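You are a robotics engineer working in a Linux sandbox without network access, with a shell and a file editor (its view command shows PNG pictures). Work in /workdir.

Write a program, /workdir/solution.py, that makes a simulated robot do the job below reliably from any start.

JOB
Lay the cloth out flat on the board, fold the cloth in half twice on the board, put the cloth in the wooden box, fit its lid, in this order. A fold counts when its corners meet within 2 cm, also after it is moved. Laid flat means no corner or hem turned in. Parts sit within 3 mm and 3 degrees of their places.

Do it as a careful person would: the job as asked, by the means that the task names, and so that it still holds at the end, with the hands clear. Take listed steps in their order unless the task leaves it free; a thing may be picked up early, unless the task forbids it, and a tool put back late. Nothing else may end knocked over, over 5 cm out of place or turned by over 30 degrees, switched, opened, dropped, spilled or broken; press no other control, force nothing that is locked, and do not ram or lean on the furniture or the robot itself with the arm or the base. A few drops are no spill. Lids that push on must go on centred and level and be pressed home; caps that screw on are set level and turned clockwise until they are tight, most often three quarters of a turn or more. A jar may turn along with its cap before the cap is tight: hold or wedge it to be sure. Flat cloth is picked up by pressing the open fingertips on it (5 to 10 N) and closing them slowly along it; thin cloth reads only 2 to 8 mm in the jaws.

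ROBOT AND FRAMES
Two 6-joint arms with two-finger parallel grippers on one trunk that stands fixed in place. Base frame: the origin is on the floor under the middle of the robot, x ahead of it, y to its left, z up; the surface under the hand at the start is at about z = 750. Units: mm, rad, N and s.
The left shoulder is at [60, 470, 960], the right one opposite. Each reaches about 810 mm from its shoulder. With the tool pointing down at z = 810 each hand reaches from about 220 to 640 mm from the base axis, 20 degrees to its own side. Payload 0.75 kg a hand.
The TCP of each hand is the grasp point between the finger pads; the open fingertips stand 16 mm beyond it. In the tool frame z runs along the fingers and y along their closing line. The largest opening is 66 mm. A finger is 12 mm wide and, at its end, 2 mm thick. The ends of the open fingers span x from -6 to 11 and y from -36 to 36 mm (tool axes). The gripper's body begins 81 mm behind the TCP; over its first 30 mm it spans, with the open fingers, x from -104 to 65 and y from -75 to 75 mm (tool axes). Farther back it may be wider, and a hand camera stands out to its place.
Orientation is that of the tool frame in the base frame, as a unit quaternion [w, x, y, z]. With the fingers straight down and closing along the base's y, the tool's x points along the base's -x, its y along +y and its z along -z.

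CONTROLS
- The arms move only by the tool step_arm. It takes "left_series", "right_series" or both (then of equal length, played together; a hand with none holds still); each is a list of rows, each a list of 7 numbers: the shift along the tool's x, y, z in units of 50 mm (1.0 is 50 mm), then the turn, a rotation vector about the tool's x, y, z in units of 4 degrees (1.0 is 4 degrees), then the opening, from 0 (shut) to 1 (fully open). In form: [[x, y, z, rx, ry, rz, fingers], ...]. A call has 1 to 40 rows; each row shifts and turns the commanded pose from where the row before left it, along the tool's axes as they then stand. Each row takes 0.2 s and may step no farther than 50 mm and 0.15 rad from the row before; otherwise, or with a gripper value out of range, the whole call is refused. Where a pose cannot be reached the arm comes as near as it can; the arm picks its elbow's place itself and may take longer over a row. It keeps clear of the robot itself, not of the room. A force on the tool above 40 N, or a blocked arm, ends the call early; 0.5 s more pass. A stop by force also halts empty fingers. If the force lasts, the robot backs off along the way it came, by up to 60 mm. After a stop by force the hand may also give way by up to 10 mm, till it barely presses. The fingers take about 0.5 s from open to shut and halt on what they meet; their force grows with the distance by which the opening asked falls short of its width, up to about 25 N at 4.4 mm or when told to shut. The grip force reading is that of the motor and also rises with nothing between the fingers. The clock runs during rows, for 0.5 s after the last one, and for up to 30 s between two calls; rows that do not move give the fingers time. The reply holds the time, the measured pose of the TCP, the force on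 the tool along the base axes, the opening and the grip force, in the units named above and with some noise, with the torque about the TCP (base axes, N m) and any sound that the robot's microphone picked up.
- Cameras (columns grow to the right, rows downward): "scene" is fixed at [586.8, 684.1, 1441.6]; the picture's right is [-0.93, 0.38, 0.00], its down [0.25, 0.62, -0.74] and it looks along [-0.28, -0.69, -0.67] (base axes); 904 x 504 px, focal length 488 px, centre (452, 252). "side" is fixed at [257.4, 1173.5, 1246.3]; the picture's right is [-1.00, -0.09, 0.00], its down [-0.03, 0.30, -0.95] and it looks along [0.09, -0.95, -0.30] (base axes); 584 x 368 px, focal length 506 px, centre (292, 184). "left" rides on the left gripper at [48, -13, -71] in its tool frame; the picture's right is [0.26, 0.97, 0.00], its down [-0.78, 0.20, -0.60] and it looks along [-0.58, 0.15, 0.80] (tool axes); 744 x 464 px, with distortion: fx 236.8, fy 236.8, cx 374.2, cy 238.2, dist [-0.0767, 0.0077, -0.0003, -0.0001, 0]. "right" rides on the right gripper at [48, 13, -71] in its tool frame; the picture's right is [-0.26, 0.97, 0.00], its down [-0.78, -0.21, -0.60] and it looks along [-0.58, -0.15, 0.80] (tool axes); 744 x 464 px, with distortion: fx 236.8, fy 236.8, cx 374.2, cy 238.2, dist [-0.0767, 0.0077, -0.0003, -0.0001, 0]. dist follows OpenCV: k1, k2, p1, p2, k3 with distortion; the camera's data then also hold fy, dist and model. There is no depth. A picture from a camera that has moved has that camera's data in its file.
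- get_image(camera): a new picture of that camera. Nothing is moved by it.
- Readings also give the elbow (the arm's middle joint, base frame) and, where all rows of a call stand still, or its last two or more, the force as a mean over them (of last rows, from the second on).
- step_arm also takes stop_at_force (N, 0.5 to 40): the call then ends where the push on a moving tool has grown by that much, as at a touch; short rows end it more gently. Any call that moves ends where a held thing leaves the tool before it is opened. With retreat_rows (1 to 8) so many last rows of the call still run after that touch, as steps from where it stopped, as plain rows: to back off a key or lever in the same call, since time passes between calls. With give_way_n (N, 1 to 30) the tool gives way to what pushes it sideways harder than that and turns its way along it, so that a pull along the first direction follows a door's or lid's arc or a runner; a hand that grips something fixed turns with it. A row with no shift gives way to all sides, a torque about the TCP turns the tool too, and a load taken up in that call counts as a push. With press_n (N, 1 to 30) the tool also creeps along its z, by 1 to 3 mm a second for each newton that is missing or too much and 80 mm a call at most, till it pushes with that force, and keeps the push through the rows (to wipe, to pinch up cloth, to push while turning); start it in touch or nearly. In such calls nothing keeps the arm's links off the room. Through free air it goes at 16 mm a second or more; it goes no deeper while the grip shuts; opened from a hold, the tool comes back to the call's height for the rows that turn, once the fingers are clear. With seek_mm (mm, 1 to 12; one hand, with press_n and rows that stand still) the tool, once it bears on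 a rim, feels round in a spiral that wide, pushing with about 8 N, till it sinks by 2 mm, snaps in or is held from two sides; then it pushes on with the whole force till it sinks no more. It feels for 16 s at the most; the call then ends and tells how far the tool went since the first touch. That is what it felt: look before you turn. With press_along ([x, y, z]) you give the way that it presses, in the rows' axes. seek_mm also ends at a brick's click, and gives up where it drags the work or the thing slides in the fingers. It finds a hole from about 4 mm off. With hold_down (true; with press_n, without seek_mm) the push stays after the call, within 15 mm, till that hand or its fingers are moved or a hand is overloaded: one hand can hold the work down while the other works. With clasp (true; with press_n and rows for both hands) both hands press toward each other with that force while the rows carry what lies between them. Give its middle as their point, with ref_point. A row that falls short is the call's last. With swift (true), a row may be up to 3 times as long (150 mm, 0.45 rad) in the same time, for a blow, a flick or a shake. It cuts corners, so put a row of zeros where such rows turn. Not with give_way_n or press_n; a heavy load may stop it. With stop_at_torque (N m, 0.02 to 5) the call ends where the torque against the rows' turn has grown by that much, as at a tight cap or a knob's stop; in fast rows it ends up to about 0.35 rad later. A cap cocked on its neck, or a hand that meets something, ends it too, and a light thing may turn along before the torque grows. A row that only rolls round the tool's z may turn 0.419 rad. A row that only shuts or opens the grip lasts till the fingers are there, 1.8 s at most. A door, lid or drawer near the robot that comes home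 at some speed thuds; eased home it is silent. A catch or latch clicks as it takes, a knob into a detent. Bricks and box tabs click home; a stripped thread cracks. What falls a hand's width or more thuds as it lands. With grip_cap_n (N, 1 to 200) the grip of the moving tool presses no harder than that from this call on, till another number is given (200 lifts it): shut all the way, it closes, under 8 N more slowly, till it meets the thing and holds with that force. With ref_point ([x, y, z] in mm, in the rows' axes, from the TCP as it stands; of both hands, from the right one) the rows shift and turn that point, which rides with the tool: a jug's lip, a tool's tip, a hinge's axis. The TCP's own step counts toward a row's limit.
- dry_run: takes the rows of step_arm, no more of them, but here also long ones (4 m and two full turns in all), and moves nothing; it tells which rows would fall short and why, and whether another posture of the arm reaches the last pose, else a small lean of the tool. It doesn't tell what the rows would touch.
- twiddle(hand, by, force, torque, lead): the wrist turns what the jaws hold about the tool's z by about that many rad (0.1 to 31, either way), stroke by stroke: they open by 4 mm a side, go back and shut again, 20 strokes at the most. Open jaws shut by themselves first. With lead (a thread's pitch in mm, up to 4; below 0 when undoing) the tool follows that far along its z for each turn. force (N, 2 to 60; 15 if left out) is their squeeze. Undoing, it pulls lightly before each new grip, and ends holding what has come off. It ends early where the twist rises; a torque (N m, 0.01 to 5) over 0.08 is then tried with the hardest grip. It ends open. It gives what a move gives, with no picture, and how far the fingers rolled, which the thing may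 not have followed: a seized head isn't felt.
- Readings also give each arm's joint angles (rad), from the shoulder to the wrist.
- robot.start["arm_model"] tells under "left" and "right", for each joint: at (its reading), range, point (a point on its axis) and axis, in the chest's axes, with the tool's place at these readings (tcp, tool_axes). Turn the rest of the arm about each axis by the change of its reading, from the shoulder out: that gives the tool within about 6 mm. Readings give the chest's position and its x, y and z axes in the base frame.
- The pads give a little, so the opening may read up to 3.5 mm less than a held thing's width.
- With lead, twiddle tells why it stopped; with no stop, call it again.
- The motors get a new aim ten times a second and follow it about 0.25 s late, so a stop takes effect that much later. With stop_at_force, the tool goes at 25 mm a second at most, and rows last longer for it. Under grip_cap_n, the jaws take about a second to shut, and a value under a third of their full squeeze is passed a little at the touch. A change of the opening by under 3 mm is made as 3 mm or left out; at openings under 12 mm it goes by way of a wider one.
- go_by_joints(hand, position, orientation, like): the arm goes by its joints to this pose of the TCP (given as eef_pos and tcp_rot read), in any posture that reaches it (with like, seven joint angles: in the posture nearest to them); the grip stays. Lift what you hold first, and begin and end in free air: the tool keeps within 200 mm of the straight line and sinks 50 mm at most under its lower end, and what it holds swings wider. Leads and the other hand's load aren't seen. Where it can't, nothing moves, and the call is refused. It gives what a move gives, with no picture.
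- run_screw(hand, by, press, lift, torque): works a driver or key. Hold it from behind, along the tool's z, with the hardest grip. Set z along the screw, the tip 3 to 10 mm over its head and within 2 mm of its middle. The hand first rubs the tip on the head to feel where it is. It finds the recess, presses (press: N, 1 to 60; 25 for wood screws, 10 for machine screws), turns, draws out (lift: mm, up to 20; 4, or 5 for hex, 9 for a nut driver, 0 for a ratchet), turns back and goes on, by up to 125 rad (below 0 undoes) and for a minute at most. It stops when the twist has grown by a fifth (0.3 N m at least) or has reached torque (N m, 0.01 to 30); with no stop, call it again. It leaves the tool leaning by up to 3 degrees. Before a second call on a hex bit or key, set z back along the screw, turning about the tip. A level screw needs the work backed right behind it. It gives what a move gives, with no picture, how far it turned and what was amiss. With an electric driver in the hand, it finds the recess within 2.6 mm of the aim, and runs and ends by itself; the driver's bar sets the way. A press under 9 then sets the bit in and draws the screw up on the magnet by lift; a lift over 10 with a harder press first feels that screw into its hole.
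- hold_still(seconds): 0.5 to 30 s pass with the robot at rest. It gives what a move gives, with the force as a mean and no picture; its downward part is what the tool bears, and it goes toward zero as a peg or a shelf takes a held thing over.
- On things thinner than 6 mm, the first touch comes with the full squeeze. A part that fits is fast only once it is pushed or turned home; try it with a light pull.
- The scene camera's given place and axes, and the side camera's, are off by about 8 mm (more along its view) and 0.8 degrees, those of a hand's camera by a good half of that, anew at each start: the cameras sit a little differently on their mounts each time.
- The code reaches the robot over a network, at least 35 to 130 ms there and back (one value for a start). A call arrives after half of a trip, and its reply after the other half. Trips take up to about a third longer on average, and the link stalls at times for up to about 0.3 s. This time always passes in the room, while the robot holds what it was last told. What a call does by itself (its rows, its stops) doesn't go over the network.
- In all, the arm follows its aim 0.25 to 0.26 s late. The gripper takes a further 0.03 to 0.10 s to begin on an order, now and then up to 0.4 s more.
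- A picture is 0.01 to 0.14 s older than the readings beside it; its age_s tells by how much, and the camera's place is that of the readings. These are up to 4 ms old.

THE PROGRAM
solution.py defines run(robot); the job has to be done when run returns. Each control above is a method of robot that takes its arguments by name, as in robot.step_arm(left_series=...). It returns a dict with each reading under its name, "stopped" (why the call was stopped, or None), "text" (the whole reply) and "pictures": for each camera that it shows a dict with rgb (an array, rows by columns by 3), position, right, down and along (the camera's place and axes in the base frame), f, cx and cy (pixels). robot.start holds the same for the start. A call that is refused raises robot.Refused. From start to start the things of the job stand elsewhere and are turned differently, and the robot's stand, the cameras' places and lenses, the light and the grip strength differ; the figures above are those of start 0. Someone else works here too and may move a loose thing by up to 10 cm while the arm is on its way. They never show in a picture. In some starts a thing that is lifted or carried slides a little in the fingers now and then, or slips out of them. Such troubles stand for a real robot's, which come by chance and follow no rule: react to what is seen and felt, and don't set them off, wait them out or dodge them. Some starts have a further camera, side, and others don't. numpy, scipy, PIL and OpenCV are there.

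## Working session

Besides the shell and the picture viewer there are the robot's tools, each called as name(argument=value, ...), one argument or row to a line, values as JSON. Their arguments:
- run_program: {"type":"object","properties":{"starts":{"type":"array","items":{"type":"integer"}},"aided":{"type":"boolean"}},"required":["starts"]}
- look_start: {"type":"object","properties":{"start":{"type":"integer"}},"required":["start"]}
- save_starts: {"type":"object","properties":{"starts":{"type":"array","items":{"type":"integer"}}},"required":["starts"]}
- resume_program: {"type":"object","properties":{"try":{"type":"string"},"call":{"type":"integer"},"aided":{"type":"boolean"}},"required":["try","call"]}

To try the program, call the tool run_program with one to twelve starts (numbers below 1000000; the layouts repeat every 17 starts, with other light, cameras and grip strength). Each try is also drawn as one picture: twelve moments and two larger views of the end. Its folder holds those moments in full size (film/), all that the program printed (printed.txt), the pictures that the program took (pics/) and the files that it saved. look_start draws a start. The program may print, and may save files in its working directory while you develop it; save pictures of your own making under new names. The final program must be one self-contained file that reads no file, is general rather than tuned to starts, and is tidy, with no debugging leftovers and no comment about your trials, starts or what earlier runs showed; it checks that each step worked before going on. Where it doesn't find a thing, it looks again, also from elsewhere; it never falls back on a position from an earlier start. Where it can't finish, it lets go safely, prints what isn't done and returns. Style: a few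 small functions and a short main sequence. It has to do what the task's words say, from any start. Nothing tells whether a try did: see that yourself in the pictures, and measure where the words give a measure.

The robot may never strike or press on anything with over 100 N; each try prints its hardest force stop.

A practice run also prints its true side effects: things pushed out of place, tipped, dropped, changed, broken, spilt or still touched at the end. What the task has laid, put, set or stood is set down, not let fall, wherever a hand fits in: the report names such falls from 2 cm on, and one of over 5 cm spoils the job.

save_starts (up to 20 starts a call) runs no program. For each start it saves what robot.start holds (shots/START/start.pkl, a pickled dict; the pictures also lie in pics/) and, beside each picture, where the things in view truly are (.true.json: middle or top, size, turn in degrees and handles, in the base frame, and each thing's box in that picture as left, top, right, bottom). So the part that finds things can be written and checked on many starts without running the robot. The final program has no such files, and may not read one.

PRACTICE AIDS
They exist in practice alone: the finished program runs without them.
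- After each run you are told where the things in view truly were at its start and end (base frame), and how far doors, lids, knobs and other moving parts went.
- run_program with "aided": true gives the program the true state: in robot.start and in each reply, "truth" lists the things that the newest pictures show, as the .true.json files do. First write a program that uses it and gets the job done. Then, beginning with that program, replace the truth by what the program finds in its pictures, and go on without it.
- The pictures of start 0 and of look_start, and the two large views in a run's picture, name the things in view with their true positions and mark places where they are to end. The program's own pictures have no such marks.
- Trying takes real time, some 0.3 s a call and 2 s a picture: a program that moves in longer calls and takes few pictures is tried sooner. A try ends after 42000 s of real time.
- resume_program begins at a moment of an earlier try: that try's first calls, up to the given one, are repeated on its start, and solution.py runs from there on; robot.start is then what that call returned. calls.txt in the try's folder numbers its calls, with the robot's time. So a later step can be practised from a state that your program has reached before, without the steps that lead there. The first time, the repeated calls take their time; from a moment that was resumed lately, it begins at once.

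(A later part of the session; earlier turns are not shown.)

```bash
cd /workdir && cat src/g_fold.py src/h_box.py src/i_main.py
```

```text
# ---------------------------------------------------------------- folding

def shut_on_cloth(rig, arm, fewest, most):
    """Shut the fingers. Gives whether the opening fits so many layers, held by their faces."""
    rig.move({arm: [Step(opening=0.0), Step(), Step()]}, grip_cap_n=10)
    SAY('gripped', arm.width, arm.squeeze, rig.robot.in_hand(arm) if rig.look(arm) else 0)
    return .65 + .8 * fewest < arm.width < 1.3 + 1.05 * most


class Edge:
    """The left edge of the board, where the left hand gets under a far (end 1) or near (end -1) corner."""

    def __init__(self, rig, corner, end):
        self.rig, self.arm, self.end, self.ahead = rig, rig.left, end, within(rig.board, corner)[0]

    def jaws(self, aside, inside, up, opening=1.0, lean=62, roll=0):
        """The pose with the lower fingertip so far aside from the corner and inside the edge."""
        lower = place_on(self.rig.board, self.ahead - self.end * aside, BOARD / 2 - inside, up)
        return over_finger(lower, sideways(self.arm, self.rig.board.yaw, lean, 90 + (90 - roll) * self.end), opening)

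    def overhang(self):
        """Look from beside the board. Notes where the corner is, and gives how far the hem beside it juts out."""
        rig, arm, board = self.rig, self.arm, self.rig.board
        rig.move({arm: [rig.rise(arm), self.jaws(50, -50, 90), self.jaws(50, -40, 38 + 11 * self.end), Step(), Step()]})
        view, points = rig.look(arm), ground(place_on(board, self.ahead, BOARD / 2), board.yaw, 60, 1.5)
        colours, cells = view.colours(view.pixels(points)), within(board, points) - Y * BOARD / 2
        jutting = (cells[..., 1] > 3) & (warmth(colours) > 0) & (colours[..., 0] > 80) & view.shows(points)
        cells = cells[largest_part(ndimage.binary_opening(jutting | Cloth.pale(view, colours, board), np.ones((4, 4))))]
        if len(cells) < 200:
            raise Trouble("the left hand does not see its corner")
        self.ahead = cells[(cells @ (Y + X * self.end)).argmax(), 0]
        return cells[abs(cells[:, 0] - self.ahead + self.end * 20) < 6, 1].max(initial=-60)

    def take(self, layers, aside, shift):
        """Get all layers between the fingers. Several are stiff enough to be shifted on up the lower finger."""
        rig, arm, jaws, roll = self.rig, self.arm, self.jaws, P['tilt'] * (layers == 4)
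        for wanted in (8, 6, 12) if layers == 1 else (4, 0, 8):
            lack = 0
            for rest in range(4, -1, -1):
                overhang = self.overhang()
                SAY('lack', round(wanted - overhang), rig.robot.nearest(place_on(rig.board, self.ahead, BOARD / 2 + overhang)))
                if -3 * layers < overhang - wanted < 6 or not rest:
                    break
                lack = (wanted - overhang) / (2 if (wanted - overhang) * lack < 0 else 1)
                shift(lack)
            rig.move({arm: [jaws(aside, -17 - max(overhang, 0), up) for up in (15, 0)]}, 100)
            rig.press({arm: arm.goal}, 2, [1.0] * 6)
            rig.press({arm: arm.goal}, 2, [1.0] * 8, {arm: (jaws(aside, 4, 0).tip - arm.goal.tip) * (X + Y) / 8})
            if layers > 1:
                shift(P['deep'] - overhang)
            reached = (self.ahead - within(rig.board, arm.goal.tip)[0]) * self.end
            rig.robot.both(('at edge', arm.pose()[0] - jaws(0, 0, -6).tip), [arm])
            rig.move({arm: [jaws(reached, *point) for point in (
                (-2, 4), (-1, 6, .7, 59, roll / 3), (1, 8, .4, 56, roll / 1.5), (2, 10, .12, 54, roll))]}, 16)
            if shut_on_cloth(rig, arm, layers, layers):
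                return
            rig.move({arm: [jaws(reached, inside, 10, .6, 58) for inside in (0, -55)]}, 60, grip_cap_n=200)
        raise Trouble("the left hand missed its corner")

    def take_layers(self, layers, aside):
        """Take a corner of the folded cloth, which the right hand shifts."""
        rig, across = self.rig, heading(self.rig.board.yaw + QUARTER)
        place = place_on(rig.board, self.ahead - self.end * 60, BOARD / 2 - 62)
        press_on(rig, {rig.right: place - across * max(place[1] + .65 * place[0] - 345, 0)})
        self.take(layers, aside, lambda far: drag(rig, {rig.right: across * far}))


def take_from_hem(rig, cloth):
    """Take the near right corner by its faces with the right hand, while the left one holds its hem up."""
    (left, right), hem = rig.arms, Hem(rig, cloth, rig.right)
    SAY('tent', hem.nearer)
    for far in np.array(P['far']) - hem.nearer:
        hem.run_along(-1, 35, ((5, mix(50, far, .5), P['ins'][0], 9), (20, far, P['ins'][1], 9)))
        if shut_on_cloth(rig, right, 1, 1):
            break
        hem.withdraw()
    else:
        raise Trouble("the right hand missed its corner")
    rig.move({left: [hem.lowered(10)], right: [hem.jaws(-far - 10, 28, 16, 0, 0.0)]}, 80)
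    unpinch(rig, {left: hem.hold})
    rig.move({left: [rig.rise(left)], right: [hem.jaws(-far - 35, 36, 16, 0, 0.0)]})


def held_corner(rig, arm, view):
    """How far the corner in these fingers lies to their side and behind their tips, as the other hand sees it."""
    tip, rot = arm.pose()
    plane = ground(np.zeros(3), 0, 70, 1)[..., (1, 2, 0)]
    colours = view.colours(view.pixels(tip + plane @ rot.T))
    red = colours[..., 0]
    pale = Cloth.pale(view, colours, rig.board) & (red > .55 * np.median(red[80:110, 50:90]))
    pale = largest_part(ndimage.binary_fill_holes(ndimage.binary_opening(pale, np.ones((3, 3)))))
    cells, hidden = plane[pale], ndimage.binary_closing(pale, np.ones((1, 31))) & ~pale
    if (length(cells) < 25).sum() < 100:
        raise Trouble(f"the corner in the {arm.name} hand is not in view")
    hem, finger = cells[cells[:, 0] > -24, 2].min(), plane[hidden & (length(plane - 4 * X) < 16), 2]
    bite = max(np.clip(finger.max() - 2, -6, 6) - hem, 4) if len(finger) > 15 else max(-hem, 4)
    aside = cells[cells[:, 2] < max(hem + 8, 0), 0].max() + bite / 5 - 6
    SAY('held', round(aside), round(2 - bite), rig.robot.in_hand(arm))
    if aside > 48 or bite > 60:
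        raise Trouble(f"the {arm.name} hand holds the cloth too far from its corner")
    return aside, -bite - 3


def lower_corner(rig, arm, way):
    """The far corner of the cloth's lower half, as the hand sees it that carries the upper half."""
    part = Cloth([rig.look(arm)], arm.goal.tip + way * 110, rig.board, 100)
    SAY('lower', rig.robot.nearest(part.corner(way, np.cross(UP, way) * arm.side))[:2])
    return part.corner(way, np.cross(UP, way) * arm.side)


def carry_over(rig, held, follow=lambda step, roll: {}):
    """Roll the hands over with the corners that they hold, to just above the far corners. Gives their last poses."""
    def poses(places, on, up, roll):
        steps = {arm: Step(place + way * on + UP * up, sideways(arm, yaw, 54 + 24 * np.sin(roll * DEG) ** 2, roll))
                 for arm, place in places.items()}
        return {**steps, **follow(steps[rig.left], roll)}

    yaw, (way, across, _) = rig.board.yaw, turn(UP * rig.board.yaw).T
    span = CLOTH - 10 + sum(ahead for _, ahead in held.values())
    places = {arm: rig.left.goal.tip - UP * 13 - across * span * (arm is rig.right) for arm in held}
    rig.carry(*(poses(places, *point) for point in (
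        (0, 55, 25), (5, 105, 55), (15, 135, 85), (75, 110, 120), (105, 90, 135))), speed=120)
    places = {arm: lower_corner(rig, arm, way) - way * aside + across * arm.side * ahead
              for arm, (aside, ahead) in held.items()}
    rig.carry(poses(places, -30, 55, 170), speed=100)
    rig.carry(poses(places, -6, 24, 180), speed=100)
    return {arm: poses(places, 0, 16, 180)[arm] for arm in held}


def let_slip(rig, ends, path=((23, 0), (46, 8), (50, 70))):
    """Lift the upper fingers at these poses, and draw the hands back and up along a path."""
    def drawn_back(arm, end, back, up):
        way = heading(bearing(end.rot[:, 2]))
        return arm.step_to(end.tip - way * back + UP * up, turn(np.cross(UP, way) * back * .35 * DEG) @ end.rot)

    rig.move({arm: [end] for arm, end in ends.items()}, 40)
    rig.robot.both(('laid', [arm.pose()[0] - end.tip for arm, end in ends.items()]))
    ends = {arm: over_finger(end.tip - UP * 2, end.rot, .5) for arm, end in ends.items()}
    rig.move({arm: [end, Step()] for arm, end in ends.items()}, 30, grip_cap_n=200)
    rig.move({arm: [drawn_back(arm, end, *point) for point in path] for arm, end in ends.items()}, 60)


def first_fold(rig, cloth):
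    """Take both near corners by their faces, and carry them over to the far ones."""
    def shift(lack):
        press_on(rig, {left: place_on(rig.board, edge.ahead + 32, BOARD / 2 - 25 - max(lack, 0))}, .5)
        if lack > 0:
            rig.carry(shifted({right: right.goal}, across * lack), speed=80)
        drag(rig, {left: across * lack})
        if lack < 0:
            rig.carry(shifted({right: right.goal}, across * lack), speed=80)

    (left, right), across = rig.arms, heading(rig.board.yaw + QUARTER)
    goal = place_on(rig.board, 0, max(72, P['ymin'] - rig.board.centre[1]))
    cloth = smooth(rig, bring(rig, cloth, np.r_[411 + 150 * abs(rig.board.yaw), goal[1:]], 12))
    take_from_hem(rig, cloth)
    edge = Edge(rig, cloth.outer_corners()[1], -1)
    edge.take(1, 18, shift)
    held = {arm: held_corner(rig, arm, rig.look(other)) for arm, other in permutations(rig.arms)}
    let_slip(rig, carry_over(rig, held))


def turn_strip(rig, cloth):
    """Turn the strip so that its hems lie along the left edge of the board, and press its fold flat."""
    goal = place_on(rig.board, np.clip(418 - place_on(rig.board, 0, 170)[0], -25, 45), 138)
    cloth = attempt(rig, turn_cloth, cloth, np.minimum(place_on(rig.board, 30, 70), (410, 30, np.inf)))
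    near, far = cloth.outer_corners()[2:] + Y * 6
    holds = filter(None, (rig.right.level_step(mix(near, far, share), bearing(far - near) + QUARTER, 1.0)
                          for share in (.135, .237, .446, .554, .763, .865)))
    rig.move({rig.right: [Step(hold.tip + UP * up, *hold[1:]) for hold in holds for up in (45, 15, -8, -8, 45)]}, 150)
    rig.park([rig.right])
    press_on(rig, {rig.left: cloth.frame()[0] + Y * 25})
    drag(rig, {rig.left: goal - cloth.frame()[0]})
    return goal


def second_fold(rig, cloth):
    """Carry the near end of the strip over to its far end."""
    def follow(step, roll):
        return {right: Step(step.tip + across * span + UP * roll / 12 + way * (lead * np.cos(roll * DEG) - roll / 7), hold.rot)}

    (left, right), (way, across) = rig.arms, cloth.axes()
    Edge(rig, cloth.outer_corners()[1], -1).take_layers(2, 28)
    rig.move({right: [rig.rise(right), lookout(right, left.goal.tip - across * 100, .55), Step()]})
    view = rig.look(right)
    held = {left: np.subtract(held_corner(rig, left, view), (0, 6))}
    corner = Cloth([view], left.goal.tip, rig.board, 170).corner(-way, -across)
    hold = right.level_step(corner + way * 18 + across * 20, bearing(across), .72, 20, 30)
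    pinch(rig, {right: hold}, 10, {right: 2 * way})
    lead, span = np.array([way, across]) @ (right.goal.tip - left.goal.tip)
    ends = carry_over(rig, held, follow)
    rig.grip([right], 1.0)
    rig.move({right: [right.step_to(right.goal.tip + way * on + UP * up, hold.rot, opening) for on, up, opening in (
        (0, 35, 1.0), (-30, 35, .1), (-30, -18, .1), (20, -19, .1), (55, -21, .1), (35, 25, .1))]}, 80)
    let_slip(rig, ends)
    rig.park([right])
    press_on(rig, {left: ends[left].tip - UP * 12 + way * (held[left][0] - 18) - across * (held[left][1] + 14)}, .1)


# ---------------------------------------------------------------- box and lid

def spot_wood(view, board):
    """The rough places of the box and of the lid, which is the one with a dark knob."""
    def free(points):
        return np.all([off_centre(square, points) > size / 2 for square, size in zip(squares, (BOARD, BOX))], 0)

    def knob(square):
        red = view.colours(view.pixels(ground(square.centre + UP * 20, 0, 40, 2)))[..., 0]
        return ndimage.black_tophat(ndimage.uniform_filter(red, 5), 25)[10:-10, 10:-10].max() / np.median(red)

    squares = [board]
    for _ in range(2):
        squares.append(find_square(view, place_on(board, 40, -380, LID_HEIGHT - BOARD_HEIGHT), 380, BOX, free)[1])
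    box, lid = sorted(squares[1:], key=knob)
    return Square(box.centre + UP * (BOX_HEIGHT - LID_HEIGHT), box.yaw), lid


def fit_slab(views, rough, height, spread, least):
    """The top of the box or the lid, fitted to at least so many points of its outline in these views."""
    def square(x):
        return Square(rough.centre + x[:3] * (spread, spread, 2), wrap(rough.yaw, QUARTER) + x[3] * 5 * DEG)

    x, agreeing = fit_outlines(lambda x: [(view, *slab_outline(square(x), BOX, height, view.place)) for view in views],
                               4, (45, 25, 10, 4))
    SAY('fit', x.round(1), agreeing, square(x).centre, round(square(x).yaw / DEG, 1))
    if agreeing < least:
        raise Trouble("the box or its lid is not where it was seen")
    return square(x)


def look_down(rig, centre):
    """Pictures of centre from above, with the right hand turned three ways."""
    arm, views = rig.right, []
    for yaw in (60, 0, -60):
        rig.move({arm: [rig.rise(arm), arm.step_to(centre, pointing(yaw * DEG), 1.0, 230), Step()]})
        views.append(rig.look(arm))
    return views


def find_box_and_lid(rig, *known):
    """Measure both from nearby: where they were, or else where the scene camera or the hand's spots them."""
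    def guesses():
        yield from known
        rig.park(rig.arms)
        yield spot_wood(rig.scene(), rig.board)
        for left in (-380, -480, -280):
            rig.move({rig.right: [rig.right.step_to(place_on(rig.board, 40, left), pointing(QUARTER), 1.0, 380)]})
            yield spot_wood(rig.look(rig.right), rig.board)

    rig.park([rig.left])
    for box, lid in guesses():
        try:
            return [fit_slab(look_down(rig, rough.centre), rough, height, 25, 105)
                    for rough, height in ((box, BOX_HEIGHT), (lid, LID_PLATE))]
        except Trouble as trouble:
            print(trouble)
    raise Trouble("the box and its lid are not in view")


def pick_up(rig, cloth):
    """Take all layers of the folded cloth at the board's edge, and hand them to the right hand by their corners."""
    (left, right), (way, across) = rig.arms, cloth.axes()
    corner = place_on(rig.board, P['xp'] - place_on(rig.board, 0, BOARD / 2)[0], BOARD / 2)
    press_on(rig, {left: cloth.frame()[0]})
    drag(rig, {left: corner - cloth.outer_corners()[0]})
    rig.park([left])
    Edge(rig, corner, 1).take_layers(4, 26)
    rig.park([right])
    start = left.goal.tip
    rig.carry(*({left: Step(start - (way + across) * back + UP * up, sideways(left, rig.board.yaw, lean, roll))}
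                for back, up, lean, roll in ((5, 50, 45, 150), (20, 120, 35, 140), (60, 235, 35, 120))), speed=100)
    rig.carry({left: Step(np.array([400, 20, start[2] + 235]), sideways(left, 0, 35, 90))}, speed=120)
    tip, rot = left.pose()
    for beside, inside in ((-2, 18), (-8, 24), (-14, 30)):
        jaws = [Step(tip + rot @ (aside, 0, inside), rot[:, ::-1] * -1, 1.0) for aside in (120, 75, beside)]
        rig.move({right: jaws[:2]})
        rig.robot.both('before')
        rig.move({right: jaws[2:]}, 60)
        rig.robot.both('in')
        if shut_on_cloth(rig, right, 3, 4):
            rig.move({left: [Step(opening=.4), Step(), Step(tip - rot[:, 2] * 70, rot)]}, 80, grip_cap_n=200)
            return rig.park([left])
        rig.move({right: [Step(opening=1.0), jaws[1]]}, 80, grip_cap_n=200)
    raise Trouble("the right hand missed the corners")


def stow(rig, box):
    """Trail the folded cloth that hangs in the right hand into the box. Gives the box."""
    def held(across, up, yaw=42, lean=38, roll=90):
        rot = sideways(arm, box.yaw + yaw * DEG, lean, roll)
        return {arm: Step(place_on(box, across - 8 * (across > -50), across, up - BOX_DEPTH), rot)}

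    arm = rig.right
    rig.carry(held(-55, 245), speed=150)
    seen = fit_slab([rig.look(arm), rig.scene()], box, BOX_HEIGHT, 25, 15)
    box = seen if length(seen.centre - box.centre) > 18 else box
    rig.carry(*(held(*point) for point in (
        (-58, 205), (-80, 186), (-54, 160), *P['lay'])), speed=80)
    let_slip(rig, {arm: arm.goal}, ((20, 10), (45, 35), (50, 80)))
    return box


def settle(rig, box):
    """Look into the box, and draw the cloth to its middle if it leans on a wall. Gives the cloth."""
    for rest in (2, 1, 0):
        cloth = Cloth(look_down(rig, box.centre), box.centre, rig.board, 200)
        if cloth.share < .15 or off_centre(box, cloth.frame()[0]) > 60:
            raise Trouble("the cloth is not in the box")
        SAY('in box', round(cloth.share, 2), off_centre(box, cloth.cells).max().round(), cloth.sides().round(), rig.robot.offsets())
        if off_centre(box, cloth.cells).max() < P['rim'] or not rest:
            return cloth
        press_on(rig, {rig.right: cloth.frame()[0] + Y * 20})
        drag(rig, {rig.right: (box.centre - cloth.frame()[0]) * (X + Y)})


def take_lid(rig, lid):
    """Grip the knob with the fingertips on the lid."""
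    arm, outward = rig.right, bearing(lid.centre - rig.right.shoulder)
    hold = within_reach(arm.level_step(lid.centre, outward + wrap(lid.yaw + QUARTER / 2 - outward, QUARTER), 1.0, 40))
    rig.move({arm: [rig.rise(arm), *(arm.step_to(hold.tip + UP * up, hold.rot, 1.0) for up in (130, 60))]})
    if length(fit_slab([rig.look(arm)], lid, LID_PLATE, 25, 8).centre - lid.centre) > 7:
        raise Trouble("the lid has moved")
    rig.carry({arm: Step(hold.tip + UP * 9, hold.rot)}, speed=100)
    grip_knob(rig)


def grip_knob(rig):
    rig.press({rig.right: rig.right.goal}, 3, [1.0] * 6 + [.8, .6, .5, .42, .34, 0.0, 0.0], grip_cap_n=200)
    if abs(rig.right.width - KNOB) > 4:
        raise Trouble("the fingers missed the knob")


def put_lid_on(rig, box, lid):
    """Take the lid, see how it sits in the hand, and press it home. If it does not seat, lay it back."""
    def too_high():
        SAY('lid at', arm.goal.tip - home[arm].tip, round(arm.goal.tip[2] - taken[arm].tip[2], 1))
        return arm.goal.tip[2] - home[arm].tip[2]

    arm = rig.right
    take_lid(rig, lid)
    taken = {arm: arm.goal}
    rig.carry(shifted(taken, UP * 90), speed=100)
    tip, rot = arm.pose()
    held = fit_slab([rig.look(arm)], Square(lid.centre + tip - taken[arm].tip, lid.yaw), LID_PLATE, 3, 0)
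    swing = turn(UP * wrap(box.yaw - held.yaw, QUARTER))
    home = {arm: Step(box.centre + UP * LID_PLATE + swing @ (tip - held.centre), swing @ rot)}
    rig.carry(shifted(home, UP * 55), speed=120)
    rig.carry(shifted(home, UP * 14), speed=60)
    rig.press(home, 10, [0.0] * 12)
    if too_high() > 3.5:
        rig.press(home, 22, [0.0] * 5, seek_mm=6)
    rig.press(home, 15, [0.0] * 4 + [1.0] * 8)
    rig.press(home, 3, [1.0] * 8)
    if abs(too_high()) > 3.5:
        grip_knob(rig)
        rig.carry(shifted(home, UP * 55), shifted(taken, UP * 90), shifted(taken, UP * 4), speed=100)
        raise Trouble("the lid did not go home")


# ---------------------------------------------------------------- the job

def close_ups(rig, places):
    """A picture from straight above each of these places."""
    rots = {arm: pointing(-arm.side * QUARTER, -12 * DEG) for arm in places}
    rig.park([arm for arm in rig.arms if arm not in places])
    rig.move({arm: [rig.rise(arm), arm.step_to(place + UP * 220 - rots[arm] @ arm.mount[0], rots[arm], 1.0), Step(), Step()]
              for arm, place in places.items()})
    return [rig.look(arm) for arm in places]


def check_fold(rig, place, depth, width):
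    """Look at the folded cloth. Where its sides show that the corners do not meet, undo the fold."""
    cloth = find_cloth(rig, place)
    excess = cloth.sides() - (width, depth, width, depth)
    if depth < 200: rig.scene(); close_ups(rig, dict(zip(rig.arms[:1 + (width > 200)], cloth.outer_corners()[::3])))
    SAY('check', depth, width, excess.round(), round(cloth.share, 2), rig.robot.offsets())
    if excess.max() > 22 or excess.min() < -25:
        P['tries'] > 1 and fetch(rig, cloth.cells.mean(0))
        raise Trouble("the fold is not true")
    return cloth


def fold_twice(rig, cloth):
    """Fold the flat cloth to a strip, and the strip to a square. Gives where that then lies."""
    first_fold(rig, cloth)
    place = turn_strip(rig, check_fold(rig, work_place(rig), CLOTH / 2, CLOTH))
    second_fold(rig, check_fold(rig, place, CLOTH, CLOTH / 2))
    return place + X * 30


def pack_cloth(rig):
    """Spread and fold the cloth and put it in the box. Gives the box and the lid."""
    for _ in range(P['tries']):
        with recovering(rig):
            place = fold_twice(rig, spread(rig))
            box, lid = find_box_and_lid(rig)
            pick_up(rig, check_fold(rig, place, CLOTH / 2, CLOTH / 2))
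            box = stow(rig, box)
            settle(rig, box)
            return box, lid
    raise Trouble("the cloth could not be folded and put away")


def close_box(rig, places):
    for _ in range(3):
        with recovering(rig):
            places = find_box_and_lid(rig, places)
            return put_lid_on(rig, *places)
    raise Trouble("the lid is not on")


def main(rig):
    calibrate(rig)
    close_box(rig, pack_cloth(rig))
    rig.park(rig.arms)
```

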